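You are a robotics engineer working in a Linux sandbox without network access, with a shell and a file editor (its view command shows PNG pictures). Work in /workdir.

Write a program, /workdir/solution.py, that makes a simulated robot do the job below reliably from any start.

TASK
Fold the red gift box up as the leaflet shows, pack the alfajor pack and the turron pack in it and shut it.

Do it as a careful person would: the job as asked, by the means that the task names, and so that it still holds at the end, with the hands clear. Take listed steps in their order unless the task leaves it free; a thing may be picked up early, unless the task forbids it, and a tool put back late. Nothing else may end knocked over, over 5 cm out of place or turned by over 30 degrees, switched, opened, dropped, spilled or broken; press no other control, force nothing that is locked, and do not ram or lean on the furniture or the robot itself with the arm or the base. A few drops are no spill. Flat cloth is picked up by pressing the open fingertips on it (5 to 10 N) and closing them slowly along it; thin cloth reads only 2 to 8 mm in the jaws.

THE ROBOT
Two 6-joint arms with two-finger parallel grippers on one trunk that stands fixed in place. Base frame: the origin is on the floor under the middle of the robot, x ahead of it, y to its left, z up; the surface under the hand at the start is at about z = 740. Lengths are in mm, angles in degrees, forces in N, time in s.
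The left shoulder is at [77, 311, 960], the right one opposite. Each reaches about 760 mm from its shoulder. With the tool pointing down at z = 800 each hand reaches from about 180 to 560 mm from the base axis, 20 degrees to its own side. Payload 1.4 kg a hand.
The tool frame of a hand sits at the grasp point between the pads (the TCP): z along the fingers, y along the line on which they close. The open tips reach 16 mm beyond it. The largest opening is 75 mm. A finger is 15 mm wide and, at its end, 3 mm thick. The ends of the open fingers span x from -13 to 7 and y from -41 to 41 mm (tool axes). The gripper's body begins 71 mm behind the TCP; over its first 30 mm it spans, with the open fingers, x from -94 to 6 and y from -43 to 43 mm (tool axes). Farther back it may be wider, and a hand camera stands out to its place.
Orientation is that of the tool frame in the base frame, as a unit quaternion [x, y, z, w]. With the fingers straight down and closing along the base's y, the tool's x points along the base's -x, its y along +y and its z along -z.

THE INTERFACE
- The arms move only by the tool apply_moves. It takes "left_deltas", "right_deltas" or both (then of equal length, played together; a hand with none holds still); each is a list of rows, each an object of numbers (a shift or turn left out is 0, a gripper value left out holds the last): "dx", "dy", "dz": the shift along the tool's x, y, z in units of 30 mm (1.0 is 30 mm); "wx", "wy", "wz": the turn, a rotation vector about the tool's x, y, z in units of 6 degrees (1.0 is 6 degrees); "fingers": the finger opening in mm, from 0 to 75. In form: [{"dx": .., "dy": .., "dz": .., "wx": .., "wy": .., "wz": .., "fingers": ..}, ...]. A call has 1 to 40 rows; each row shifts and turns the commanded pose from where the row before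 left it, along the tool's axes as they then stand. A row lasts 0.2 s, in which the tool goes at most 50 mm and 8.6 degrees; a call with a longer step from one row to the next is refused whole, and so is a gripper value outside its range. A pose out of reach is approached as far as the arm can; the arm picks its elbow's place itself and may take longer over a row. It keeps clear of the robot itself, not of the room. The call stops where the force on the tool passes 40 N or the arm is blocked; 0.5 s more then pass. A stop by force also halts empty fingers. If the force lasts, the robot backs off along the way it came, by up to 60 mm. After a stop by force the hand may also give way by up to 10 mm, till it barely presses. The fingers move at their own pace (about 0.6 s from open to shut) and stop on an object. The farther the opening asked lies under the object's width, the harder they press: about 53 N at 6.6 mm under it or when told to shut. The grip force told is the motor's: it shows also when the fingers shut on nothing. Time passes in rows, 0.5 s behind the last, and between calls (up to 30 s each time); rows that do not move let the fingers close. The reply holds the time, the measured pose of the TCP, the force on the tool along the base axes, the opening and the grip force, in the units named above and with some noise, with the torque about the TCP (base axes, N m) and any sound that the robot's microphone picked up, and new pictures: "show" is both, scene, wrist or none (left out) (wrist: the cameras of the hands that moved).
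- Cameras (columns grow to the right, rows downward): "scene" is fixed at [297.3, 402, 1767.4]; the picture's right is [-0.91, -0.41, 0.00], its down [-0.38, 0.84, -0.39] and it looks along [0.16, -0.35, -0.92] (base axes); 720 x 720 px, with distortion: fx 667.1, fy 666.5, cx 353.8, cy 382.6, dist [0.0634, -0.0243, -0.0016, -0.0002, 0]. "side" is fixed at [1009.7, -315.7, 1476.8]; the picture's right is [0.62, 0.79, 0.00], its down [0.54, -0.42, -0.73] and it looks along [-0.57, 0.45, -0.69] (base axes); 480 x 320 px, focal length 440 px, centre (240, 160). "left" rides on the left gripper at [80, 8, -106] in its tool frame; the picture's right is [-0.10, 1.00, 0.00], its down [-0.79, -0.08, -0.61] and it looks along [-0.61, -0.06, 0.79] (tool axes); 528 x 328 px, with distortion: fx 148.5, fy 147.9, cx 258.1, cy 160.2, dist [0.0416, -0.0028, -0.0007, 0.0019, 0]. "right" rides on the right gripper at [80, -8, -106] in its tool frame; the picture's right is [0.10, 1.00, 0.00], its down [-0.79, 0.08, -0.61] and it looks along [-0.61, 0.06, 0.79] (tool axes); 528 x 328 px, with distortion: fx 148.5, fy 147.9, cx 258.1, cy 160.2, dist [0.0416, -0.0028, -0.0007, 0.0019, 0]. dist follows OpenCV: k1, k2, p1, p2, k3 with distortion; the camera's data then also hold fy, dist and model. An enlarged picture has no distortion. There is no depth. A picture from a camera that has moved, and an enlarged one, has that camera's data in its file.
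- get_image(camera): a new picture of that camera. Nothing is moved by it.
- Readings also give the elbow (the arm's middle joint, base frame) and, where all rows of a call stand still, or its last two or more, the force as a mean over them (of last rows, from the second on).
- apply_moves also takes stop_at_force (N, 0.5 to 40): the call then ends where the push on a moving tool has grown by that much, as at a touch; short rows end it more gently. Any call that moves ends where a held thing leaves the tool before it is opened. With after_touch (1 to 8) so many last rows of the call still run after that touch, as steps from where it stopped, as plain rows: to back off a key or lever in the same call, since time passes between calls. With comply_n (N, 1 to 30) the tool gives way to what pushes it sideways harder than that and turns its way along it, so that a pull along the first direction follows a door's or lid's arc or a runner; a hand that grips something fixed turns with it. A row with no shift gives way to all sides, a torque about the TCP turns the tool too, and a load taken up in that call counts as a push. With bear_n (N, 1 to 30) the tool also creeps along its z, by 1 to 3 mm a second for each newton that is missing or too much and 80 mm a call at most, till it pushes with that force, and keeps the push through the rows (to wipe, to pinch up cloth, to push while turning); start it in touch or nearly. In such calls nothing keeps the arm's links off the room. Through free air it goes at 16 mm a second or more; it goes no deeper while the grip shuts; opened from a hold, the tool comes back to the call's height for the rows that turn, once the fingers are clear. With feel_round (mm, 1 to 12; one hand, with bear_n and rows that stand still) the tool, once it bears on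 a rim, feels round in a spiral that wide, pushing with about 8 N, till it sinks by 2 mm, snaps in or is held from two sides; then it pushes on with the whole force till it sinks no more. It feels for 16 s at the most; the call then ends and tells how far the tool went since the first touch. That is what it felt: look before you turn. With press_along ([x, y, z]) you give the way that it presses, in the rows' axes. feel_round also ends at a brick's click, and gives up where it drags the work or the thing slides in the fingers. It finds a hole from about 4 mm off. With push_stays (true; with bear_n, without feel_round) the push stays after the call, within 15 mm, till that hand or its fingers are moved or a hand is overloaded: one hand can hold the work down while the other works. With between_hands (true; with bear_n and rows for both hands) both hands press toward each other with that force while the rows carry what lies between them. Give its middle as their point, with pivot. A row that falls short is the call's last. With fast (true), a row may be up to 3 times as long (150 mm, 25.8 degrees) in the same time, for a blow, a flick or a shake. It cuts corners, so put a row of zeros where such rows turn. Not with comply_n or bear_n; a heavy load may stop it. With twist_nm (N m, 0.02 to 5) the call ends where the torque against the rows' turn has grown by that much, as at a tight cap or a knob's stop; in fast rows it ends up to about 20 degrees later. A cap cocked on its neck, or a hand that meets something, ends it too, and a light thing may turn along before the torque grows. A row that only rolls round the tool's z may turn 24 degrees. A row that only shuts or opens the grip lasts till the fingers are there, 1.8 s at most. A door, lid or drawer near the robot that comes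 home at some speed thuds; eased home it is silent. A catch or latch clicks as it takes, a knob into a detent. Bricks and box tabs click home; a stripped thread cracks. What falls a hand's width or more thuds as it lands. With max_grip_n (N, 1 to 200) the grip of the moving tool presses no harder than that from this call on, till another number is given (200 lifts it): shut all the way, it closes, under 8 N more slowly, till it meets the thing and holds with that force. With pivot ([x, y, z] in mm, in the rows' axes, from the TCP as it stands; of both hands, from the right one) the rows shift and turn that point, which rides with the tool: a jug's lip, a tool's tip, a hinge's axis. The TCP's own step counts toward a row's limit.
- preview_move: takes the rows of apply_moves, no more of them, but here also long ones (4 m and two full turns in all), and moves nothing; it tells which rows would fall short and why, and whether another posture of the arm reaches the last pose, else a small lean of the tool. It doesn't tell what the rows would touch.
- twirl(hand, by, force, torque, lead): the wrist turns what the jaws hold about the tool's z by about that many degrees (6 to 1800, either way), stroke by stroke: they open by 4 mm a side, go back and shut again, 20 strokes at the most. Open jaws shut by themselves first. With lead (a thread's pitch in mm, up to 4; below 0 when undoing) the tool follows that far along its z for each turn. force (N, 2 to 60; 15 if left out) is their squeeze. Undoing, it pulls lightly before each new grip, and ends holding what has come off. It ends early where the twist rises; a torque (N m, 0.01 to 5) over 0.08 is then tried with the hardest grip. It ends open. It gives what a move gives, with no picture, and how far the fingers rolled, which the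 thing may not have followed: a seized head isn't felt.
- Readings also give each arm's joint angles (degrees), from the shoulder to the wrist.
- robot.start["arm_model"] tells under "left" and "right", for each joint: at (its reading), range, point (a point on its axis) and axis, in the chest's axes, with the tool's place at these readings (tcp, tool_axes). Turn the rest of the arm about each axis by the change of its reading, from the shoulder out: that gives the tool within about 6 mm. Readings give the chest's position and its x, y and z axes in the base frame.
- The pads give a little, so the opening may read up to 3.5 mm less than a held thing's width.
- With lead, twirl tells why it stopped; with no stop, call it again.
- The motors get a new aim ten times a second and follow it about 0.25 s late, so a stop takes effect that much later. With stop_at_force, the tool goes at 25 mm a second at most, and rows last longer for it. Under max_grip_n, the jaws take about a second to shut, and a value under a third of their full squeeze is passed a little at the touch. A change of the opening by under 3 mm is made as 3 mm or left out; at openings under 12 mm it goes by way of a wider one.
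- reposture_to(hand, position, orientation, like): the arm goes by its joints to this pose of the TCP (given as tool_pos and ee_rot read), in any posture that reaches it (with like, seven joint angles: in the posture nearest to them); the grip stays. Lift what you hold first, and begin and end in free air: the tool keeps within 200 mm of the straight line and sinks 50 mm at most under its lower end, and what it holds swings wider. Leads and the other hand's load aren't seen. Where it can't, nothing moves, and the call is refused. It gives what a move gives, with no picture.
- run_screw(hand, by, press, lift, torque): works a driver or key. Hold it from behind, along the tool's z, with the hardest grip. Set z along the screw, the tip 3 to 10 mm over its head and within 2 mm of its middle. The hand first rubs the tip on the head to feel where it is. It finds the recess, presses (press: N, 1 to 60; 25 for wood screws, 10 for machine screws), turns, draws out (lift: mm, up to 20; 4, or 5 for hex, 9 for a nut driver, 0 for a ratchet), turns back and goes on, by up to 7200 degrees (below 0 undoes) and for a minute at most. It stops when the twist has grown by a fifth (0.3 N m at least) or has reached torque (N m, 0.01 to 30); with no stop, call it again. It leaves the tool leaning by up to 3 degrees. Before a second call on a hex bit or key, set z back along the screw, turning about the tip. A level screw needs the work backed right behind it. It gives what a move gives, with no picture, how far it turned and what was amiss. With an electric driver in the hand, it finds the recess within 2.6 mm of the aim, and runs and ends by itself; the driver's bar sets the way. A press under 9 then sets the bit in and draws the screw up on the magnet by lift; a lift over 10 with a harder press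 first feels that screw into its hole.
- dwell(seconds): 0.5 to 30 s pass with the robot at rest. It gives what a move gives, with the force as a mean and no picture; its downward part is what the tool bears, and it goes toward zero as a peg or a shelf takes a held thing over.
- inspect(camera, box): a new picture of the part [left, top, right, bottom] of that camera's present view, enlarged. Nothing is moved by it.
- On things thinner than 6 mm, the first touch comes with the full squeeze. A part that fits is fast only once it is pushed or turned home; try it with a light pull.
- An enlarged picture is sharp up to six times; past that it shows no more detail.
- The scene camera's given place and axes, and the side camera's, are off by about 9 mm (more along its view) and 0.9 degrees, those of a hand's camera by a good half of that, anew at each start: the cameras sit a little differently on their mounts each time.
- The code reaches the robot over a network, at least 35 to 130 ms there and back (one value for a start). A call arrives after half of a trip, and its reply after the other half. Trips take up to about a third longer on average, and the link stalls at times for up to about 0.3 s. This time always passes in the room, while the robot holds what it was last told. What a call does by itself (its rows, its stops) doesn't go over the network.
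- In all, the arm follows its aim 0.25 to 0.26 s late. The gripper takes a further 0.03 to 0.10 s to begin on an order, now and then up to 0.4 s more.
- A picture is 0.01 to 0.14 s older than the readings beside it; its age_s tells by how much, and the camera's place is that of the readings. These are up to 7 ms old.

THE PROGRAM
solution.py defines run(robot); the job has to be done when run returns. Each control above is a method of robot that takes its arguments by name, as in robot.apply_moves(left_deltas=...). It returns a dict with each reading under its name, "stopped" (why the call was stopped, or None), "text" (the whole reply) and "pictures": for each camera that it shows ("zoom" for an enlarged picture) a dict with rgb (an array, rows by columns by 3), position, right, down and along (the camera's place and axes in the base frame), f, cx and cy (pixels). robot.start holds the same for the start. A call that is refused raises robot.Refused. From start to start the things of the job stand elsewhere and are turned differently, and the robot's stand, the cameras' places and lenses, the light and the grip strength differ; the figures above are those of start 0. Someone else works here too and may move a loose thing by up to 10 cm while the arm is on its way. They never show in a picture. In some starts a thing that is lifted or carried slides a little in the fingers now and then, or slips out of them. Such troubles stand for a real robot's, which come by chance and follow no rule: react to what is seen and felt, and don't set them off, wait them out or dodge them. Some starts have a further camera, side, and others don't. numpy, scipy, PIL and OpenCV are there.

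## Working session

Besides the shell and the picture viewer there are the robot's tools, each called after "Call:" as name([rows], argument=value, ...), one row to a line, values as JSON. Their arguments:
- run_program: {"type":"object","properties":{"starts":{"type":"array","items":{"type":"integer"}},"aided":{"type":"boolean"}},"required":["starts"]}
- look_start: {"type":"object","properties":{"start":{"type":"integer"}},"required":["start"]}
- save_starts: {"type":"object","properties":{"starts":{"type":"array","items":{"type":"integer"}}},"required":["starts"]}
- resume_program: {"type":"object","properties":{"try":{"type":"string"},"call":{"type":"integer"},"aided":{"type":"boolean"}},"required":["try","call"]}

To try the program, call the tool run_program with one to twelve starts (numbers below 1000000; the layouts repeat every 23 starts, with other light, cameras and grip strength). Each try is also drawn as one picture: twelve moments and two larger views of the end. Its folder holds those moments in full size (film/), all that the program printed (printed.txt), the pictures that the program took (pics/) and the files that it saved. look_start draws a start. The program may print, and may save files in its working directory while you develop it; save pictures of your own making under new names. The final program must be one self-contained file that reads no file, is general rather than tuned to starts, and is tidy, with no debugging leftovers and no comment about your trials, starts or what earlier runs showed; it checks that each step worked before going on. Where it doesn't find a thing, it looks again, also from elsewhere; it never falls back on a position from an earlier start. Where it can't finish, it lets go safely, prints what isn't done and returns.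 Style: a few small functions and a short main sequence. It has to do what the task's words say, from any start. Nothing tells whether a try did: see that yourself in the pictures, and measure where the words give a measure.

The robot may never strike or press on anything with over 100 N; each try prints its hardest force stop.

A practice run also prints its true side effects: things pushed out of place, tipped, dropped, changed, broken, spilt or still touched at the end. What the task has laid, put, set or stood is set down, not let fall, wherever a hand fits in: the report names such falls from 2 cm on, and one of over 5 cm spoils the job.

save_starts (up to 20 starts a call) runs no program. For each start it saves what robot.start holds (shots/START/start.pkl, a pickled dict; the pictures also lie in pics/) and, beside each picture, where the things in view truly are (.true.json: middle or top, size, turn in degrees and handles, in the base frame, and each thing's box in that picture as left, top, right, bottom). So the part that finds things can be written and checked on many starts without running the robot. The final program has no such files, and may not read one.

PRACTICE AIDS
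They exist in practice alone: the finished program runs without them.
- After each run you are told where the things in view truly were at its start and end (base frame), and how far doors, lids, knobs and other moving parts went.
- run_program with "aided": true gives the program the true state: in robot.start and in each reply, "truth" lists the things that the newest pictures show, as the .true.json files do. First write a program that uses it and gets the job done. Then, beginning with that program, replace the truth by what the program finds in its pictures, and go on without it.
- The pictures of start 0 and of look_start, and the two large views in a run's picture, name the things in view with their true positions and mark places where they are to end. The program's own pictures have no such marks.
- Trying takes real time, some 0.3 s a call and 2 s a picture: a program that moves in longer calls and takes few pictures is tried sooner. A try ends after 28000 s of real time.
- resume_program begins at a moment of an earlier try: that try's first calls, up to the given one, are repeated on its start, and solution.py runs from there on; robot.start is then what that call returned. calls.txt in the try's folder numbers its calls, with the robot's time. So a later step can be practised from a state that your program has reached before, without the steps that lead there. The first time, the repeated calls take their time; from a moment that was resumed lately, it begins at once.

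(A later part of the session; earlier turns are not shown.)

Call:
run_program(starts=[196,197,198,199,200,201,202,203,204,205,206,207], aided=true)

```text
start 196: the program ran to its end; ended at 650 s after 343 calls; force stops 0; side effects: none; picture: runs/074_start196/film.png
truly, at the start (base frame, mm): red gift box middle [461.0, 180.0, 741.0], turned 67.0 degrees; alfajor pack middle [396.0, -216.0, 758.0], turned -85.0 degrees; red gift box inside top [457.0, 181.0, 743.0], turned 67.0 degrees; turron pack middle [486.0, -209.0, 758.0], turned -85.0 degrees; red gift box right lid wing middle [334.0, 348.0, 741.0], turned to 0.0 degrees (shut 90.0, open 0.0); red gift box right back ear middle [423.0, 322.0, 741.0], turned to 0.0 degrees (shut 90.0, open 0.0); red gift box tuck flap middle [214.0, 283.0, 741.0], turned to -0.0 degrees (shut 90.0, open 0.0); red gift box right inner wall middle [537.0, 362.0, 741.0], turned to 0.0 degrees (shut 90.0, open 0.0); red gift box lid middle [293.0, 250.0, 741.0], turned to -0.0 degrees (shut 90.0, open 0.0); red gift box right wall top middle [523.0, 329.0, 741.0], turned to 0.0 degrees (shut 90.0, open 0.0); red gift box right outer wall middle [510.0, 296.0, 741.0], turned to -0.0 degrees (shut 90.0, open 0.0); red gift box back wall middle [376.0, 215.0, 741.0], turned to -0.0 degrees (shut 90.0, open 0.0); sweets board middle [441.0, -213.0, 744.0], turned -85.0 degrees; red gift box left lid wing middle [252.0, 152.0, 741.0], turned to 0.0 degrees (shut 90.0, open 0.0); red gift box right front ear middle [589.0, 252.0, 741.0], turned to -0.0 degrees (shut 90.0, open 0.0)
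truly, at the end (base frame, mm): red gift box middle [438.0, 68.0, 741.0], turned -89.0 degrees; alfajor pack middle [443.0, 93.0, 753.0], turned -179.0 degrees; red gift box inside top [442.0, 68.0, 743.0], turned -89.0 degrees; turron pack middle [443.0, 34.0, 753.0], turned -179.0 degrees; sweets board middle [441.0, -213.0, 744.0], turned -85.0 degrees; red gift box left wall top middle [437.0, 158.0, 807.0], turned to 80.8 degrees (shut 90.0, open 0.0); red gift box left front ear middle [404.0, 157.0, 773.0], turned to 89.5 degrees (shut 90.0, open 0.0); red gift box left outer wall middle [437.0, 161.0, 774.0], turned to 89.6 degrees (shut 90.0, open 0.0); red gift box left inner wall middle [437.0, 154.0, 776.0], turned to 98.5 degrees (shut 90.0, open 0.0); red gift box left lid wing middle [438.0, 150.0, 780.0], turned to 89.1 degrees (shut 90.0, open 0.0)
truly, parts that move: red gift box right lid wing turns from 90 (shut) to 0 (open) degrees: 0 at the start, -1.5 to 113.8 on the way, 89.1 at the end; red gift box right back ear turns from 90 (shut) to 0 (open) degrees: 0 at the start, -6.4 to 128.1 on the way, 89.5 at the end; red gift box tuck flap turns from 90 (shut) to 0 (open) degrees: -0 at the start, -13.1 to 127 on the way, 88.5 at the end; red gift box right inner wall turns from 90 (shut) to 0 (open) degrees: 0 at the start, 0 to 111.8 on the way, 92.3 at the end; red gift box lid turns from 90 (shut) to 0 (open) degrees: -0 at the start, -2.7 to 91.2 on the way, 91.1 at the end; red gift box right wall top turns from 90 (shut) to 0 (open) degrees: 0 at the start, -0.2 to 98.8 on the way, 87 at the end; red gift box right outer wall turns from 90 (shut) to 0 (open) degrees: -0 at the start, -0 to 94.3 on the way, 89.6 at the end; red gift box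 back wall turns from 90 (shut) to 0 (open) degrees: -0 at the start, -0.1 to 138 on the way, 91.2 at the end

start 197: the program ran to its end; ended at 656 s after 353 calls; force stops 0; side effects: none; picture: runs/074_start197/film.png
truly, at the start (base frame, mm): red gift box middle [387.0, 36.0, 741.0], turned -50.0 degrees; alfajor pack middle [360.0, -260.0, 758.0], turned -177.0 degrees; red gift box inside top [390.0, 38.0, 743.0], turned -50.0 degrees; turron pack middle [365.0, -350.0, 758.0], turned -177.0 degrees; red gift box left front ear middle [243.0, 66.0, 741.0], turned to -0.0 degrees (shut 90.0, open 0.0); red gift box front wall middle [318.0, -24.0, 741.0], turned to 0.0 degrees (shut 90.0, open 0.0); red gift box left outer wall middle [305.0, 131.0, 741.0], turned to -0.0 degrees (shut 90.0, open 0.0); red gift box left wall top middle [282.0, 159.0, 741.0], turned to 0.0 degrees (shut 90.0, open 0.0); red gift box left inner wall middle [259.0, 186.0, 741.0], turned to 0.0 degrees (shut 90.0, open 0.0); sweets board middle [362.0, -305.0, 744.0], turned -177.0 degrees; red gift box left back ear middle [380.0, 183.0, 741.0], turned to 0.0 degrees (shut 90.0, open 0.0); red gift box right front ear middle [394.0, -111.0, 741.0], turned to -0.0 degrees (shut 90.0, open 0.0); red gift box back wall middle [457.0, 95.0, 741.0], turned to -0.0 degrees (shut 90.0, open 0.0); red gift box right outer wall middle [469.0, -60.0, 741.0], turned to -0.0 degrees (shut 90.0, open 0.0); red gift box right wall top middle [492.0, -88.0, 741.0], turned to 0.0 degrees (shut 90.0, open 0.0); red gift box right back ear middle [531.0, 6.0, 741.0], turned to 0.0 degrees (shut 90.0, open 0.0)
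truly, at the end (base frame, mm): red gift box middle [443.0, 71.0, 741.0], turned -90.0 degrees; alfajor pack middle [447.0, 104.0, 753.0], turned 179.0 degrees; red gift box inside top [447.0, 71.0, 743.0], turned -90.0 degrees; turron pack middle [447.0, 40.0, 753.0], turned -180.0 degrees; sweets board middle [362.0, -305.0, 744.0], turned -177.0 degrees; red gift box left wall top middle [443.0, 161.0, 807.0], turned to 80.9 degrees (shut 90.0, open 0.0); red gift box left front ear middle [410.0, 161.0, 773.0], turned to 89.5 degrees (shut 90.0, open 0.0); red gift box left outer wall middle [443.0, 164.0, 774.0], turned to 89.6 degrees (shut 90.0, open 0.0); red gift box left inner wall middle [443.0, 157.0, 776.0], turned to 98.4 degrees (shut 90.0, open 0.0); red gift box left lid wing middle [444.0, 153.0, 780.0], turned to 89.1 degrees (shut 90.0, open 0.0)
truly, parts that move: red gift box left front ear turns from 90 (shut) to 0 (open) degrees: -0 at the start, -11.1 to 135.4 on the way, 89.5 at the end; red gift box front wall turns from 90 (shut) to 0 (open) degrees: 0 at the start, 0 to 140.3 on the way, 89.2 at the end; red gift box left outer wall turns from 90 (shut) to 0 (open) degrees: -0 at the start, -0 to 90.4 on the way, 89.6 at the end; red gift box left wall top turns from 90 (shut) to 0 (open) degrees: 0 at the start, -0.3 to 98.3 on the way, 80.9 at the end; red gift box left inner wall turns from 90 (shut) to 0 (open) degrees: 0 at the start, 0 to 110.5 on the way, 98.4 at the end; red gift box left back ear turns from 90 (shut) to 0 (open) degrees: 0 at the start, -7.4 to 131.8 on the way, 89.5 at the end; red gift box right front ear turns from 90 (shut) to 0 (open) degrees: -0 at the start, -11.1 to 134.5 on the way, 89.5 at the end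; red gift box back wall turns from 90 (shut) to 0 (open) degrees: -0 at the start, -0.2 to 138.5 on the way, 91.2 at the end

start 198: the program ran to its end; ended at 739 s after 398 calls; force stops 0; side effects: none; picture: runs/074_start198/film.png
truly, at the start (base frame, mm): red gift box middle [447.0, 143.0, 741.0], turned -117.0 degrees; alfajor pack middle [441.0, -197.0, 758.0], turned 179.0 degrees; red gift box inside top [450.0, 141.0, 743.0], turned -117.0 degrees; turron pack middle [439.0, -287.0, 758.0], turned 179.0 degrees; red gift box right inner wall middle [356.0, -32.0, 741.0], turned to 0.0 degrees (shut 90.0, open 0.0); red gift box right wall top middle [372.0, -1.0, 741.0], turned to 0.0 degrees (shut 90.0, open 0.0); red gift box right outer wall middle [389.0, 31.0, 741.0], turned to -0.0 degrees (shut 90.0, open 0.0); sweets board middle [440.0, -242.0, 744.0], turned 179.0 degrees; red gift box right back ear middle [473.0, -2.0, 741.0], turned to 0.0 degrees (shut 90.0, open 0.0); red gift box right front ear middle [313.0, 81.0, 741.0], turned to -0.0 degrees (shut 90.0, open 0.0); red gift box left front ear middle [420.0, 287.0, 741.0], turned to -0.0 degrees (shut 90.0, open 0.0); red gift box right lid wing middle [559.0, -35.0, 741.0], turned to 0.0 degrees (shut 90.0, open 0.0); red gift box front wall middle [366.0, 185.0, 741.0], turned to 0.0 degrees (shut 90.0, open 0.0); red gift box back wall middle [528.0, 100.0, 741.0], turned to -0.0 degrees (shut 90.0, open 0.0); red gift box left inner wall middle [538.0, 318.0, 741.0], turned to 0.0 degrees (shut 90.0, open 0.0); red gift box left wall top middle [521.0, 286.0, 741.0], turned to 0.0 degrees (shut 90.0, open 0.0)
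truly, at the end (base frame, mm): red gift box middle [437.0, 69.0, 741.0], turned -86.0 degrees; alfajor pack middle [438.0, 102.0, 753.0], turned -176.0 degrees; red gift box inside top [441.0, 69.0, 743.0], turned -86.0 degrees; turron pack middle [442.0, 38.0, 753.0], turned -177.0 degrees; sweets board middle [440.0, -242.0, 744.0], turned 179.0 degrees; red gift box left wall top middle [431.0, 159.0, 807.0], turned to 84.6 degrees (shut 90.0, open 0.0); red gift box left front ear middle [398.0, 156.0, 773.0], turned to 89.5 degrees (shut 90.0, open 0.0); red gift box left outer wall middle [431.0, 162.0, 774.0], turned to 89.6 degrees (shut 90.0, open 0.0); red gift box left inner wall middle [431.0, 155.0, 775.0], turned to 94.7 degrees (shut 90.0, open 0.0); red gift box left lid wing middle [432.0, 151.0, 780.0], turned to 89.1 degrees (shut 90.0, open 0.0); red gift box left back ear middle [463.0, 161.0, 772.0], turned to 89.5 degrees (shut 90.0, open 0.0)
truly, parts that move: red gift box right inner wall turns from 90 (shut) to 0 (open) degrees: 0 at the start, 0 to 111.4 on the way, 96 at the end; red gift box right wall top turns from 90 (shut) to 0 (open) degrees: 0 at the start, -0.3 to 99.2 on the way, 83.4 at the end; red gift box right outer wall turns from 90 (shut) to 0 (open) degrees: -0 at the start, -0.1 to 94.1 on the way, 89.6 at the end; red gift box right back ear turns from 90 (shut) to 0 (open) degrees: 0 at the start, -7.6 to 127.4 on the way, 89.5 at the end; red gift box right front ear turns from 90 (shut) to 0 (open) degrees: -0 at the start, -11.8 to 133.1 on the way, 89.5 at the end; red gift box left front ear turns from 90 (shut) to 0 (open) degrees: -0 at the start, -11.8 to 138.4 on the way, 89.5 at the end; red gift box right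 lid wing turns from 90 (shut) to 0 (open) degrees: 0 at the start, -1.4 to 103.7 on the way, 89.1 at the end; red gift box front wall turns from 90 (shut) to 0 (open) degrees: 0 at the start, 0 to 140.6 on the way, 89.2 at the end

start 199: the program ran to its end; ended at 631 s after 339 calls; force stops 1, the hardest at 40 N; side effects: none; picture: runs/074_start199/film.png
truly, at the start (base frame, mm): red gift box middle [415.0, 187.0, 741.0], turned -57.0 degrees; alfajor pack middle [351.0, -62.0, 758.0], turned -149.0 degrees; red gift box inside top [418.0, 189.0, 743.0], turned -57.0 degrees; turron pack middle [397.0, -140.0, 758.0], turned -149.0 degrees; red gift box left front ear middle [276.0, 236.0, 741.0], turned to -0.0 degrees (shut 90.0, open 0.0); red gift box front wall middle [338.0, 138.0, 741.0], turned to 0.0 degrees (shut 90.0, open 0.0); red gift box left outer wall middle [347.0, 293.0, 741.0], turned to -0.0 degrees (shut 90.0, open 0.0); red gift box left wall top middle [327.0, 323.0, 741.0], turned to 0.0 degrees (shut 90.0, open 0.0); red gift box left inner wall middle [308.0, 353.0, 741.0], turned to 0.0 degrees (shut 90.0, open 0.0); red gift box left back ear middle [428.0, 334.0, 741.0], turned to 0.0 degrees (shut 90.0, open 0.0); red gift box back wall middle [492.0, 237.0, 741.0], turned to -0.0 degrees (shut 90.0, open 0.0); red gift box right front ear middle [402.0, 41.0, 741.0], turned to -0.0 degrees (shut 90.0, open 0.0); red gift box right outer wall middle [483.0, 81.0, 741.0], turned to -0.0 degrees (shut 90.0, open 0.0); red gift box right back ear middle [553.0, 138.0, 741.0], turned to 0.0 degrees (shut 90.0, open 0.0); red gift box right wall top middle [502.0, 51.0, 741.0], turned to 0.0 degrees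 (shut 90.0, open 0.0); red gift box left lid wing middle [510.0, 375.0, 741.0], turned to 0.0 degrees (shut 90.0, open 0.0)
truly, at the end (base frame, mm): red gift box middle [443.0, 132.0, 741.0], turned -81.0 degrees; alfajor pack middle [441.0, 164.0, 753.0], turned -171.0 degrees; turron pack middle [451.0, 104.0, 753.0], turned -171.0 degrees; red gift box left wall top middle [429.0, 221.0, 807.0], turned to 81.2 degrees (shut 90.0, open 0.0); red gift box left front ear middle [396.0, 216.0, 773.0], turned to 89.5 degrees (shut 90.0, open 0.0); red gift box left outer wall middle [428.0, 224.0, 774.0], turned to 89.6 degrees (shut 90.0, open 0.0); red gift box left inner wall middle [430.0, 217.0, 776.0], turned to 98.1 degrees (shut 90.0, open 0.0); red gift box left lid wing middle [431.0, 213.0, 780.0], turned to 89.1 degrees (shut 90.0, open 0.0); red gift box left back ear middle [461.0, 226.0, 772.0], turned to 89.5 degrees (shut 90.0, open 0.0); red gift box front wall middle [384.0, 122.0, 774.0], turned to 89.2 degrees (shut 90.0, open 0.0); red gift box tuck flap middle [387.0, 123.0, 773.0], turned to 88.5 degrees (shut 90.0, open 0.0); red gift box lid middle [443.0, 132.0, 804.0], turned to 91.1 degrees (shut 90.0, open 0.0)
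truly, parts that move: red gift box left front ear turns from 90 (shut) to 0 (open) degrees: -0 at the start, -9.6 to 138.9 on the way, 89.5 at the end; red gift box front wall turns from 90 (shut) to 0 (open) degrees: 0 at the start, 0 to 139.5 on the way, 89.2 at the end; red gift box left outer wall turns from 90 (shut) to 0 (open) degrees: -0 at the start, -0.1 to 90.4 on the way, 89.6 at the end; red gift box left wall top turns from 90 (shut) to 0 (open) degrees: 0 at the start, -0.2 to 98.2 on the way, 81.2 at the end; red gift box left inner wall turns from 90 (shut) to 0 (open) degrees: 0 at the start, -0.1 to 109.3 on the way, 98.1 at the end; red gift box left back ear turns from 90 (shut) to 0 (open) degrees: 0 at the start, -8.1 to 134.8 on the way, 89.5 at the end; red gift box back wall turns from 90 (shut) to 0 (open) degrees: -0 at the start, -0.1 to 138.8 on the way, 91.2 at the end; red gift box right front ear turns from 90 (shut) to 0 (open) degrees: -0 at the start, -9.6 to 134.1 on the way, 89.5 at the end

start 200: the program ran to its end; ended at 694 s after 371 calls; force stops 0; side effects: none; picture: runs/074_start200/film.png
truly, at the start (base frame, mm): red gift box middle [484.0, 112.0, 741.0], turned -61.0 degrees; alfajor pack middle [540.0, -275.0, 758.0], turned 60.0 degrees; red gift box inside top [487.0, 114.0, 743.0], turned -61.0 degrees; turron pack middle [462.0, -230.0, 758.0], turned 60.0 degrees; red gift box left front ear middle [349.0, 171.0, 741.0], turned to -0.0 degrees (shut 90.0, open 0.0); red gift box front wall middle [404.0, 69.0, 741.0], turned to 0.0 degrees (shut 90.0, open 0.0); red gift box left outer wall middle [423.0, 223.0, 741.0], turned to -0.0 degrees (shut 90.0, open 0.0); red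 gift box left wall top middle [406.0, 254.0, 741.0], turned to 0.0 degrees (shut 90.0, open 0.0); red gift box left inner wall middle [389.0, 285.0, 741.0], turned to 0.0 degrees (shut 90.0, open 0.0); red gift box right front ear middle [460.0, -33.0, 741.0], turned to -0.0 degrees (shut 90.0, open 0.0); red gift box left back ear middle [507.0, 258.0, 741.0], turned to 0.0 degrees (shut 90.0, open 0.0); red gift box right outer wall middle [544.0, 2.0, 741.0], turned to -0.0 degrees (shut 90.0, open 0.0); red gift box back wall middle [564.0, 156.0, 741.0], turned to -0.0 degrees (shut 90.0, open 0.0); red gift box right wall top middle [561.0, -30.0, 741.0], turned to 0.0 degrees (shut 90.0, open 0.0); red gift box right back ear middle [618.0, 54.0, 741.0], turned to 0.0 degrees (shut 90.0, open 0.0); red gift box right inner wall middle [578.0, -60.0, 741.0], turned to 0.0 degrees (shut 90.0, open 0.0)
truly, at the end (base frame, mm): red gift box middle [430.0, 67.0, 741.0], turned -87.0 degrees; alfajor pack middle [432.0, 99.0, 753.0], turned 2.0 degrees; red gift box inside top [434.0, 67.0, 743.0], turned -87.0 degrees; turron pack middle [436.0, 38.0, 753.0], turned 2.0 degrees; red gift box left wall top middle [425.0, 157.0, 807.0], turned to 80.9 degrees (shut 90.0, open 0.0); red gift box left front ear middle [392.0, 155.0, 773.0], turned to 89.5 degrees (shut 90.0, open 0.0); red gift box left outer wall middle [425.0, 160.0, 774.0], turned to 89.6 degrees (shut 90.0, open 0.0); red gift box left inner wall middle [426.0, 153.0, 776.0], turned to 98.4 degrees (shut 90.0, open 0.0); red gift box left lid wing middle [426.0, 149.0, 780.0], turned to 89.1 degrees (shut 90.0, open 0.0); sweets board middle [501.0, -252.0, 744.0], turned 60.0 degrees; red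 gift box left back ear middle [457.0, 158.0, 772.0], turned to 89.5 degrees (shut 90.0, open 0.0)
truly, parts that move: red gift box left front ear turns from 90 (shut) to 0 (open) degrees: -0 at the start, -10.6 to 137.6 on the way, 89.5 at the end; red gift box front wall turns from 90 (shut) to 0 (open) degrees: 0 at the start, 0 to 140 on the way, 89.2 at the end; red gift box left outer wall turns from 90 (shut) to 0 (open) degrees: -0 at the start, -0 to 90.3 on the way, 89.6 at the end; red gift box left wall top turns from 90 (shut) to 0 (open) degrees: 0 at the start, -0.3 to 98 on the way, 80.9 at the end; red gift box left inner wall turns from 90 (shut) to 0 (open) degrees: 0 at the start, -0.1 to 105.9 on the way, 98.4 at the end; red gift box right front ear turns from 90 (shut) to 0 (open) degrees: -0 at the start, -10.6 to 132.1 on the way, 89.5 at the end; red gift box left back ear turns from 90 (shut) to 0 (open) degrees: 0 at the start, -8.7 to 131.6 on the way, 89.5 at the end; red gift box right outer wall turns from 90 (shut) to 0 (open) degrees: -0 at the start, -0.1 to 93.9 on the way, 89.6 at the end

start 201: the program ran to its end; ended at 930 s after 559 calls; force stops 0; side effects: none; picture: runs/074_start201/film.png
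truly, at the start (base frame, mm): red gift box middle [345.0, 132.0, 741.0], turned -22.0 degrees; alfajor pack middle [337.0, -234.0, 758.0], turned -94.0 degrees; red gift box inside top [346.0, 135.0, 743.0], turned -22.0 degrees; turron pack middle [427.0, -240.0, 758.0], turned -94.0 degrees; red gift box left outer wall middle [228.0, 180.0, 741.0], turned to -0.0 degrees (shut 90.0, open 0.0); red gift box front wall middle [310.0, 47.0, 741.0], turned to 0.0 degrees (shut 90.0, open 0.0); red gift box back wall middle [380.0, 216.0, 741.0], turned to -0.0 degrees (shut 90.0, open 0.0); red gift box left front ear middle [203.0, 93.0, 741.0], turned to -0.0 degrees (shut 90.0, open 0.0); red gift box left back ear middle [272.0, 259.0, 741.0], turned to 0.0 degrees (shut 90.0, open 0.0); red gift box left wall top middle [195.0, 193.0, 741.0], turned to -0.0 degrees (shut 90.0, open 0.0); red gift box left inner wall middle [163.0, 207.0, 741.0], turned to -0.0 degrees (shut 90.0, open 0.0); red gift box right outer wall middle [461.0, 84.0, 741.0], turned to -0.0 degrees (shut 90.0, open 0.0); red gift box right front ear middle [418.0, 4.0, 741.0], turned to -0.0 degrees (shut 90.0, open 0.0); red gift box right back ear middle [487.0, 171.0, 741.0], turned to 0.0 degrees (shut 90.0, open 0.0); red gift box lid middle [414.0, 299.0, 741.0], turned to -0.0 degrees (shut 90.0, open 0.0); red gift box left lid wing middle [316.0, 340.0, 741.0], turned to 0.0 degrees (shut 90.0, open 0.0)
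truly, at the end (base frame, mm): red gift box middle [426.0, 68.0, 741.0], turned -86.0 degrees; alfajor pack middle [426.0, 102.0, 753.0], turned -174.0 degrees; red gift box inside top [430.0, 68.0, 743.0], turned -86.0 degrees; turron pack middle [432.0, 39.0, 753.0], turned -176.0 degrees; sweets board middle [382.0, -237.0, 744.0], turned -94.0 degrees; red gift box left wall top middle [419.0, 158.0, 807.0], turned to 80.8 degrees (shut 90.0, open 0.0); red gift box left front ear middle [386.0, 156.0, 773.0], turned to 89.5 degrees (shut 90.0, open 0.0); red gift box left outer wall middle [419.0, 161.0, 774.0], turned to 89.6 degrees (shut 90.0, open 0.0); red gift box left inner wall middle [419.0, 154.0, 776.0], turned to 98.5 degrees (shut 90.0, open 0.0); red gift box left lid wing middle [420.0, 150.0, 780.0], turned to 89.1 degrees (shut 90.0, open 0.0); red gift box left back ear middle [451.0, 160.0, 772.0], turned to 89.5 degrees (shut 90.0, open 0.0)
truly, parts that move: red gift box left outer wall turns from 90 (shut) to 0 (open) degrees: -0 at the start, -0 to 90.4 on the way, 89.6 at the end; red gift box front wall turns from 90 (shut) to 0 (open) degrees: 0 at the start, 0 to 140.9 on the way, 89.2 at the end; red gift box back wall turns from 90 (shut) to 0 (open) degrees: -0 at the start, -0 to 138.4 on the way, 91.2 at the end; red gift box left front ear turns from 90 (shut) to 0 (open) degrees: -0 at the start, -12.5 to 135.7 on the way, 89.5 at the end; red gift box left back ear turns from 90 (shut) to 0 (open) degrees: 0 at the start, -7.2 to 135.6 on the way, 89.5 at the end; red gift box left wall top turns from 90 (shut) to 0 (open) degrees: -0 at the start, -0.4 to 98.4 on the way, 80.8 at the end; red gift box left inner wall turns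 from 90 (shut) to 0 (open) degrees: -0 at the start, -0 to 109.5 on the way, 98.5 at the end; red gift box right outer wall turns from 90 (shut) to 0 (open) degrees: -0 at the start, -0 to 94.3 on the way, 89.6 at the end

start 202: the program ran to its end; ended at 827 s after 462 calls; force stops 0; side effects: none; picture: runs/074_start202/film.png
truly, at the start (base frame, mm): red gift box middle [455.0, 107.0, 741.0], turned -83.0 degrees; alfajor pack middle [542.0, -236.0, 758.0], turned 83.0 degrees; red gift box inside top [459.0, 107.0, 743.0], turned -83.0 degrees; turron pack middle [453.0, -224.0, 758.0], turned 83.0 degrees; red gift box left inner wall middle [430.0, 302.0, 741.0], turned to 0.0 degrees (shut 90.0, open 0.0); red gift box left wall top middle [434.0, 267.0, 741.0], turned to 0.0 degrees (shut 90.0, open 0.0); red gift box left front ear middle [351.0, 211.0, 741.0], turned to -0.0 degrees (shut 90.0, open 0.0); red gift box left outer wall middle [439.0, 232.0, 741.0], turned to -0.0 degrees (shut 90.0, open 0.0); sweets board middle [498.0, -230.0, 744.0], turned 83.0 degrees; red gift box left back ear middle [530.0, 233.0, 741.0], turned to 0.0 degrees (shut 90.0, open 0.0); red gift box front wall middle [364.0, 95.0, 741.0], turned to 0.0 degrees (shut 90.0, open 0.0)
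truly, at the end (base frame, mm): red gift box middle [437.0, 69.0, 741.0], turned -89.0 degrees; alfajor pack middle [440.0, 98.0, 753.0], turned 2.0 degrees; red gift box inside top [441.0, 69.0, 743.0], turned -89.0 degrees; turron pack middle [442.0, 39.0, 753.0], turned 1.0 degrees; red gift box left front ear middle [402.0, 158.0, 773.0], turned to 89.5 degrees (shut 90.0, open 0.0); red gift box left wall top middle [435.0, 159.0, 807.0], turned to 86.9 degrees (shut 90.0, open 0.0); sweets board middle [498.0, -230.0, 744.0], turned 83.0 degrees; red gift box left outer wall middle [435.0, 163.0, 774.0], turned to 89.6 degrees (shut 90.0, open 0.0); red gift box left inner wall middle [435.0, 155.0, 775.0], turned to 92.5 degrees (shut 90.0, open 0.0); red gift box left lid wing middle [436.0, 151.0, 780.0], turned to 89.1 degrees (shut 90.0, open 0.0)
truly, parts that move: red gift box left inner wall turns from 90 (shut) to 0 (open) degrees: 0 at the start, -0.1 to 109.9 on the way, 92.5 at the end; red gift box left wall top turns from 90 (shut) to 0 (open) degrees: 0 at the start, -0.2 to 98.2 on the way, 86.9 at the end; red gift box left front ear turns from 90 (shut) to 0 (open) degrees: -0 at the start, -8.5 to 136.6 on the way, 89.5 at the end; red gift box left outer wall turns from 90 (shut) to 0 (open) degrees: -0 at the start, -0 to 90.3 on the way, 89.6 at the end; red gift box left back ear turns from 90 (shut) to 0 (open) degrees: 0 at the start, -6.2 to 132.9 on the way, 89.5 at the end; red gift box front wall turns from 90 (shut) to 0 (open) degrees: 0 at the start, -0.1 to 139 on the way, 89.2 at the end; red gift box back wall turns from 90 (shut) to 0 (open) degrees: -0 at the start, -0.1 to 137.9 on the way, 91.2 at the end; red gift box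 right outer wall turns from 90 (shut) to 0 (open) degrees: -0 at the start, -0 to 94.8 on the way, 89.6 at the end

start 203: the program ran to its end; ended at 652 s after 341 calls; force stops 0; side effects: none; picture: runs/074_start203/film.png
truly, at the start (base frame, mm): red gift box middle [421.0, 186.0, 741.0], turned -58.0 degrees; alfajor pack middle [445.0, -225.0, 758.0], turned 129.0 degrees; red gift box inside top [425.0, 188.0, 743.0], turned -58.0 degrees; turron pack middle [375.0, -282.0, 758.0], turned 129.0 degrees; red gift box front wall middle [344.0, 137.0, 741.0], turned to 0.0 degrees (shut 90.0, open 0.0); red gift box left front ear middle [283.0, 237.0, 741.0], turned to -0.0 degrees (shut 90.0, open 0.0); sweets board middle [410.0, -254.0, 744.0], turned 129.0 degrees; red gift box left outer wall middle [355.0, 293.0, 741.0], turned to -0.0 degrees (shut 90.0, open 0.0); red gift box left wall top middle [336.0, 323.0, 741.0], turned to 0.0 degrees (shut 90.0, open 0.0); red gift box back wall middle [499.0, 234.0, 741.0], turned to -0.0 degrees (shut 90.0, open 0.0); red gift box right front ear middle [407.0, 39.0, 741.0], turned to -0.0 degrees (shut 90.0, open 0.0); red gift box left inner wall middle [317.0, 353.0, 741.0], turned to 0.0 degrees (shut 90.0, open 0.0); red gift box left back ear middle [436.0, 332.0, 741.0], turned to 0.0 degrees (shut 90.0, open 0.0); red gift box right outer wall middle [488.0, 79.0, 741.0], turned to -0.0 degrees (shut 90.0, open 0.0); red gift box right wall top middle [507.0, 49.0, 741.0], turned to 0.0 degrees (shut 90.0, open 0.0); red gift box right back ear middle [560.0, 135.0, 741.0], turned to 0.0 degrees (shut 90.0, open 0.0)
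truly, at the end (base frame, mm): red gift box middle [432.0, 68.0, 741.0], turned -87.0 degrees; alfajor pack middle [434.0, 102.0, 753.0], turned -177.0 degrees; red gift box inside top [436.0, 69.0, 743.0], turned -87.0 degrees; turron pack middle [437.0, 38.0, 753.0], turned -178.0 degrees; sweets board middle [410.0, -254.0, 744.0], turned 129.0 degrees; red gift box left wall top middle [428.0, 158.0, 807.0], turned to 88.3 degrees (shut 90.0, open 0.0); red gift box left front ear middle [395.0, 157.0, 773.0], turned to 89.5 degrees (shut 90.0, open 0.0); red gift box left outer wall middle [428.0, 162.0, 774.0], turned to 89.6 degrees (shut 90.0, open 0.0); red gift box left inner wall middle [428.0, 155.0, 775.0], turned to 91.1 degrees (shut 90.0, open 0.0); red gift box left lid wing middle [429.0, 151.0, 780.0], turned to 89.1 degrees (shut 90.0, open 0.0)
truly, parts that move: red gift box front wall turns from 90 (shut) to 0 (open) degrees: 0 at the start, 0 to 140.1 on the way, 89.2 at the end; red gift box left front ear turns from 90 (shut) to 0 (open) degrees: -0 at the start, -10.8 to 136.2 on the way, 89.5 at the end; red gift box left outer wall turns from 90 (shut) to 0 (open) degrees: -0 at the start, -0 to 90.3 on the way, 89.6 at the end; red gift box left wall top turns from 90 (shut) to 0 (open) degrees: 0 at the start, -0.3 to 98.2 on the way, 88.3 at the end; red gift box back wall turns from 90 (shut) to 0 (open) degrees: -0 at the start, -0.1 to 136.3 on the way, 91.1 at the end; red gift box right front ear turns from 90 (shut) to 0 (open) degrees: -0 at the start, -10.8 to 131.9 on the way, 89.5 at the end; red gift box left inner wall turns from 90 (shut) to 0 (open) degrees: 0 at the start, -0.1 to 109.9 on the way, 91.1 at the end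; red gift box left back ear turns from 90 (shut) to 0 (open) degrees: 0 at the start, -3.4 to 132 on the way, 89.5 at the end

start 204: the program ran to its end; ended at 742 s after 398 calls; force stops 0; side effects: none; picture: runs/074_start204/film.png
truly, at the start (base frame, mm): red gift box middle [448.0, 135.0, 741.0], turned -121.0 degrees; alfajor pack middle [521.0, -333.0, 758.0], turned -19.0 degrees; red gift box inside top [451.0, 133.0, 743.0], turned -121.0 degrees; turron pack middle [550.0, -247.0, 758.0], turned -19.0 degrees; red gift box right front ear middle [311.0, 80.0, 741.0], turned to -0.0 degrees (shut 90.0, open 0.0); red gift box front wall middle [369.0, 181.0, 741.0], turned to 0.0 degrees (shut 90.0, open 0.0); red gift box right outer wall middle [384.0, 26.0, 741.0], turned to -0.0 degrees (shut 90.0, open 0.0); red gift box right wall top middle [366.0, -5.0, 741.0], turned to 0.0 degrees (shut 90.0, open 0.0); red gift box right inner wall middle [348.0, -35.0, 741.0], turned to 0.0 degrees (shut 90.0, open 0.0); red gift box right back ear middle [467.0, -11.0, 741.0], turned to 0.0 degrees (shut 90.0, open 0.0); red gift box left front ear middle [429.0, 281.0, 741.0], turned to -0.0 degrees (shut 90.0, open 0.0); red gift box back wall middle [527.0, 88.0, 741.0], turned to -0.0 degrees (shut 90.0, open 0.0); red gift box left outer wall middle [512.0, 243.0, 741.0], turned to -0.0 degrees (shut 90.0, open 0.0); red gift box left wall top middle [530.0, 274.0, 741.0], turned to 0.0 degrees (shut 90.0, open 0.0); red gift box left back ear middle [585.0, 189.0, 741.0], turned to 0.0 degrees (shut 90.0, open 0.0); red gift box right lid wing middle [551.0, -49.0, 741.0], turned to 0.0 degrees (shut 90.0, open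 0.0)
truly, at the end (base frame, mm): red gift box middle [433.0, 66.0, 741.0], turned -85.0 degrees; alfajor pack middle [435.0, 95.0, 753.0], turned 5.0 degrees; turron pack middle [440.0, 35.0, 753.0], turned 5.0 degrees; red gift box left wall top middle [425.0, 156.0, 807.0], turned to 80.4 degrees (shut 90.0, open 0.0); red gift box left front ear middle [392.0, 153.0, 773.0], turned to 89.5 degrees (shut 90.0, open 0.0); red gift box left outer wall middle [425.0, 159.0, 774.0], turned to 89.7 degrees (shut 90.0, open 0.0); sweets board middle [535.0, -290.0, 744.0], turned -19.0 degrees; red gift box left inner wall middle [426.0, 152.0, 776.0], turned to 98.9 degrees (shut 90.0, open 0.0); red gift box left lid wing middle [427.0, 148.0, 780.0], turned to 89.1 degrees (shut 90.0, open 0.0); red gift box left back ear middle [457.0, 158.0, 772.0], turned to 89.5 degrees (shut 90.0, open 0.0)
truly, parts that move: red gift box right front ear turns from 90 (shut) to 0 (open) degrees: -0 at the start, -8.8 to 132.9 on the way, 89.5 at the end; red gift box front wall turns from 90 (shut) to 0 (open) degrees: 0 at the start, 0 to 139.1 on the way, 89.2 at the end; red gift box right outer wall turns from 90 (shut) to 0 (open) degrees: -0 at the start, -0 to 94.1 on the way, 89.6 at the end; red gift box right wall top turns from 90 (shut) to 0 (open) degrees: 0 at the start, -0.4 to 98.5 on the way, 82.3 at the end; red gift box right inner wall turns from 90 (shut) to 0 (open) degrees: 0 at the start, 0 to 102.6 on the way, 97 at the end; red gift box right back ear turns from 90 (shut) to 0 (open) degrees: 0 at the start, -5.3 to 129.2 on the way, 89.5 at the end; red gift box left front ear turns from 90 (shut) to 0 (open) degrees: -0 at the start, -8.8 to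 137.1 on the way, 89.5 at the end; red gift box back wall turns from 90 (shut) to 0 (open) degrees: -0 at the start, -0.1 to 137.4 on the way, 91.2 at the end

start 205: the program ran to its end; ended at 657 s after 342 calls; force stops 0; side effects: none; picture: runs/074_start205/film.png
truly, at the start (base frame, mm): red gift box middle [572.0, 226.0, 741.0], turned 65.0 degrees; alfajor pack middle [553.0, -145.0, 758.0], turned 85.0 degrees; red gift box inside top [568.0, 227.0, 743.0], turned 65.0 degrees; turron pack middle [464.0, -137.0, 758.0], turned 85.0 degrees; red gift box tuck flap middle [329.0, 338.0, 741.0], turned to -0.0 degrees (shut 90.0, open 0.0); red gift box right lid wing middle [451.0, 398.0, 741.0], turned to 0.0 degrees (shut 90.0, open 0.0); red gift box lid middle [407.0, 302.0, 741.0], turned to -0.0 degrees (shut 90.0, open 0.0); red gift box right back ear middle [538.0, 369.0, 741.0], turned to 0.0 degrees (shut 90.0, open 0.0); red gift box back wall middle [488.0, 264.0, 741.0], turned to -0.0 degrees (shut 90.0, open 0.0); red gift box left lid wing middle [362.0, 206.0, 741.0], turned to 0.0 degrees (shut 90.0, open 0.0); sweets board middle [509.0, -141.0, 744.0], turned 85.0 degrees; red gift box right inner wall middle [654.0, 405.0, 741.0], turned to 0.0 degrees (shut 90.0, open 0.0); red gift box right wall top middle [639.0, 373.0, 741.0], turned to 0.0 degrees (shut 90.0, open 0.0); red gift box right outer wall middle [624.0, 340.0, 741.0], turned to -0.0 degrees (shut 90.0, open 0.0)
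truly, at the end (base frame, mm): red gift box middle [441.0, 65.0, 741.0], turned -86.0 degrees; alfajor pack middle [443.0, 98.0, 753.0], turned 3.0 degrees; red gift box inside top [445.0, 65.0, 743.0], turned -86.0 degrees; turron pack middle [446.0, 35.0, 753.0], turned 4.0 degrees; red gift box left wall top middle [435.0, 155.0, 807.0], turned to 80.8 degrees (shut 90.0, open 0.0); red gift box left front ear middle [402.0, 153.0, 773.0], turned to 89.5 degrees (shut 90.0, open 0.0); red gift box left outer wall middle [435.0, 158.0, 774.0], turned to 89.6 degrees (shut 90.0, open 0.0); red gift box left inner wall middle [435.0, 151.0, 776.0], turned to 98.5 degrees (shut 90.0, open 0.0); red gift box left lid wing middle [436.0, 147.0, 780.0], turned to 89.1 degrees (shut 90.0, open 0.0)
truly, parts that move: red gift box tuck flap turns from 90 (shut) to 0 (open) degrees: -0 at the start, -12.1 to 129.2 on the way, 88.5 at the end; red gift box right lid wing turns from 90 (shut) to 0 (open) degrees: 0 at the start, -1 to 122.6 on the way, 89.1 at the end; red gift box lid turns from 90 (shut) to 0 (open) degrees: -0 at the start, -2.9 to 91.2 on the way, 91.1 at the end; red gift box right back ear turns from 90 (shut) to 0 (open) degrees: 0 at the start, -5.8 to 133.7 on the way, 89.5 at the end; red gift box back wall turns from 90 (shut) to 0 (open) degrees: -0 at the start, -0 to 137.7 on the way, 91.2 at the end; red gift box left lid wing turns from 90 (shut) to 0 (open) degrees: 0 at the start, 0 to 109 on the way, 89.1 at the end; red gift box right inner wall turns from 90 (shut) to 0 (open) degrees: 0 at the start, 0 to 111.4 on the way, 91.3 at the end; red gift box right wall top turns from 90 (shut) to 0 (open) degrees: 0 at the start, -0.3 to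 98.8 on the way, 88 at the end

start 206: the program ran to its end; ended at 639 s after 343 calls; force stops 0; side effects: none; picture: runs/074_start206/film.png
truly, at the start (base frame, mm): red gift box middle [393.0, 79.0, 741.0], turned -51.0 degrees; alfajor pack middle [373.0, -326.0, 758.0], turned -20.0 degrees; red gift box inside top [396.0, 82.0, 743.0], turned -51.0 degrees; turron pack middle [403.0, -242.0, 758.0], turned -20.0 degrees; red gift box front wall middle [323.0, 21.0, 741.0], turned to 0.0 degrees (shut 90.0, open 0.0); red gift box left front ear middle [250.0, 112.0, 741.0], turned to -0.0 degrees (shut 90.0, open 0.0); red gift box left outer wall middle [314.0, 177.0, 741.0], turned to -0.0 degrees (shut 90.0, open 0.0); red gift box left wall top middle [291.0, 204.0, 741.0], turned to 0.0 degrees (shut 90.0, open 0.0); red gift box back wall middle [464.0, 137.0, 741.0], turned to -0.0 degrees (shut 90.0, open 0.0); red gift box left back ear middle [390.0, 226.0, 741.0], turned to 0.0 degrees (shut 90.0, open 0.0); red gift box right front ear middle [397.0, -68.0, 741.0], turned to -0.0 degrees (shut 90.0, open 0.0); red gift box left inner wall middle [269.0, 232.0, 741.0], turned to 0.0 degrees (shut 90.0, open 0.0); red gift box right outer wall middle [473.0, -18.0, 741.0], turned to -0.0 degrees (shut 90.0, open 0.0); red gift box right wall top middle [496.0, -46.0, 741.0], turned to 0.0 degrees (shut 90.0, open 0.0); red gift box right back ear middle [537.0, 46.0, 741.0], turned to 0.0 degrees (shut 90.0, open 0.0); red gift box lid middle [534.0, 194.0, 741.0], turned to -0.0 degrees (shut 90.0, open 0.0)
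truly, at the end (base frame, mm): red gift box middle [435.0, 69.0, 741.0], turned -84.0 degrees; alfajor pack middle [434.0, 102.0, 753.0], turned 4.0 degrees; red gift box inside top [439.0, 69.0, 743.0], turned -84.0 degrees; turron pack middle [440.0, 37.0, 753.0], turned 5.0 degrees; sweets board middle [388.0, -284.0, 744.0], turned -20.0 degrees; red gift box left wall top middle [426.0, 159.0, 807.0], turned to 80.7 degrees (shut 90.0, open 0.0); red gift box left front ear middle [393.0, 155.0, 773.0], turned to 89.5 degrees (shut 90.0, open 0.0); red gift box left outer wall middle [426.0, 162.0, 774.0], turned to 89.6 degrees (shut 90.0, open 0.0); red gift box left inner wall middle [426.0, 155.0, 776.0], turned to 98.6 degrees (shut 90.0, open 0.0); red gift box left lid wing middle [428.0, 151.0, 780.0], turned to 89.1 degrees (shut 90.0, open 0.0)
truly, parts that move: red gift box front wall turns from 90 (shut) to 0 (open) degrees: 0 at the start, 0 to 138.7 on the way, 89.2 at the end; red gift box left front ear turns from 90 (shut) to 0 (open) degrees: -0 at the start, -7.9 to 135.5 on the way, 89.5 at the end; red gift box left outer wall turns from 90 (shut) to 0 (open) degrees: -0 at the start, -0 to 90.4 on the way, 89.6 at the end; red gift box left wall top turns from 90 (shut) to 0 (open) degrees: 0 at the start, -0.1 to 98.3 on the way, 80.7 at the end; red gift box back wall turns from 90 (shut) to 0 (open) degrees: -0 at the start, -0.3 to 138.7 on the way, 91.1 at the end; red gift box left back ear turns from 90 (shut) to 0 (open) degrees: 0 at the start, -7.8 to 132.4 on the way, 89.5 at the end; red gift box right front ear turns from 90 (shut) to 0 (open) degrees: -0 at the start, -7.9 to 132.2 on the way, 89.5 at the end; red gift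 box left inner wall turns from 90 (shut) to 0 (open) degrees: 0 at the start, 0 to 109.5 on the way, 98.6 at the end

start 207: the program ran to its end; ended at 655 s after 331 calls; force stops 0; side effects: none; picture: runs/074_start207/film.png
truly, at the start (base frame, mm): red gift box middle [480.0, 84.0, 741.0], turned 8.0 degrees; alfajor pack middle [490.0, -194.0, 758.0], turned 90.0 degrees; red gift box inside top [479.0, 88.0, 743.0], turned 8.0 degrees; turron pack middle [400.0, -194.0, 758.0], turned 90.0 degrees; red gift box tuck flap middle [443.0, 349.0, 741.0], turned to -0.0 degrees (shut 90.0, open 0.0); red gift box left lid wing middle [350.0, 250.0, 741.0], turned to 0.0 degrees (shut 90.0, open 0.0); red gift box lid middle [455.0, 264.0, 741.0], turned to -0.0 degrees (shut 90.0, open 0.0); red gift box right lid wing middle [560.0, 279.0, 741.0], turned to 0.0 degrees (shut 90.0, open 0.0); red gift box left back ear middle [353.0, 158.0, 741.0], turned to 0.0 degrees (shut 90.0, open 0.0); red gift box back wall middle [467.0, 175.0, 741.0], turned to -0.0 degrees (shut 90.0, open 0.0); sweets board middle [445.0, -194.0, 744.0], turned 90.0 degrees
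truly, at the end (base frame, mm): red gift box middle [434.0, 73.0, 741.0], turned -87.0 degrees; alfajor pack middle [428.0, 102.0, 753.0], turned 2.0 degrees; red gift box inside top [438.0, 73.0, 743.0], turned -87.0 degrees; turron pack middle [439.0, 42.0, 753.0], turned 1.0 degrees; red gift box left wall top middle [430.0, 163.0, 807.0], turned to 80.8 degrees (shut 90.0, open 0.0); red gift box left front ear middle [397.0, 161.0, 773.0], turned to 89.5 degrees (shut 90.0, open 0.0); red gift box left outer wall middle [429.0, 166.0, 774.0], turned to 89.6 degrees (shut 90.0, open 0.0); red gift box left lid wing middle [428.0, 155.0, 790.0], turned to 88.9 degrees (shut 90.0, open 0.0); sweets board middle [445.0, -194.0, 744.0], turned 90.0 degrees; red gift box left inner wall middle [430.0, 159.0, 776.0], turned to 98.5 degrees (shut 90.0, open 0.0); red gift box left back ear middle [462.0, 164.0, 773.0], turned to 89.5 degrees (shut 90.0, open 0.0)
truly, parts that move: red gift box tuck flap turns from 90 (shut) to 0 (open) degrees: -0 at the start, -13.4 to 127 on the way, 96 at the end; red gift box left lid wing turns from 90 (shut) to 0 (open) degrees: 0 at the start, -0.2 to 131 on the way, 88.9 at the end; red gift box lid turns from 90 (shut) to 0 (open) degrees: -0 at the start, -2.4 to 82.5 on the way, 82.4 at the end; red gift box right lid wing turns from 90 (shut) to 0 (open) degrees: 0 at the start, -0.7 to 104.4 on the way, 88.9 at the end; red gift box left back ear turns from 90 (shut) to 0 (open) degrees: 0 at the start, -11.5 to 134.3 on the way, 89.5 at the end; red gift box back wall turns from 90 (shut) to 0 (open) degrees: -0 at the start, -0.1 to 140.5 on the way, 89.9 at the end; red gift box left outer wall turns from 90 (shut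) to 0 (open) degrees: -0 at the start, -0 to 90.4 on the way, 89.6 at the end; red gift box left wall top turns from 90 (shut) to 0 (open) degrees: 0 at the start, -0.2 to 98.4 on the way, 80.8 at the end
```

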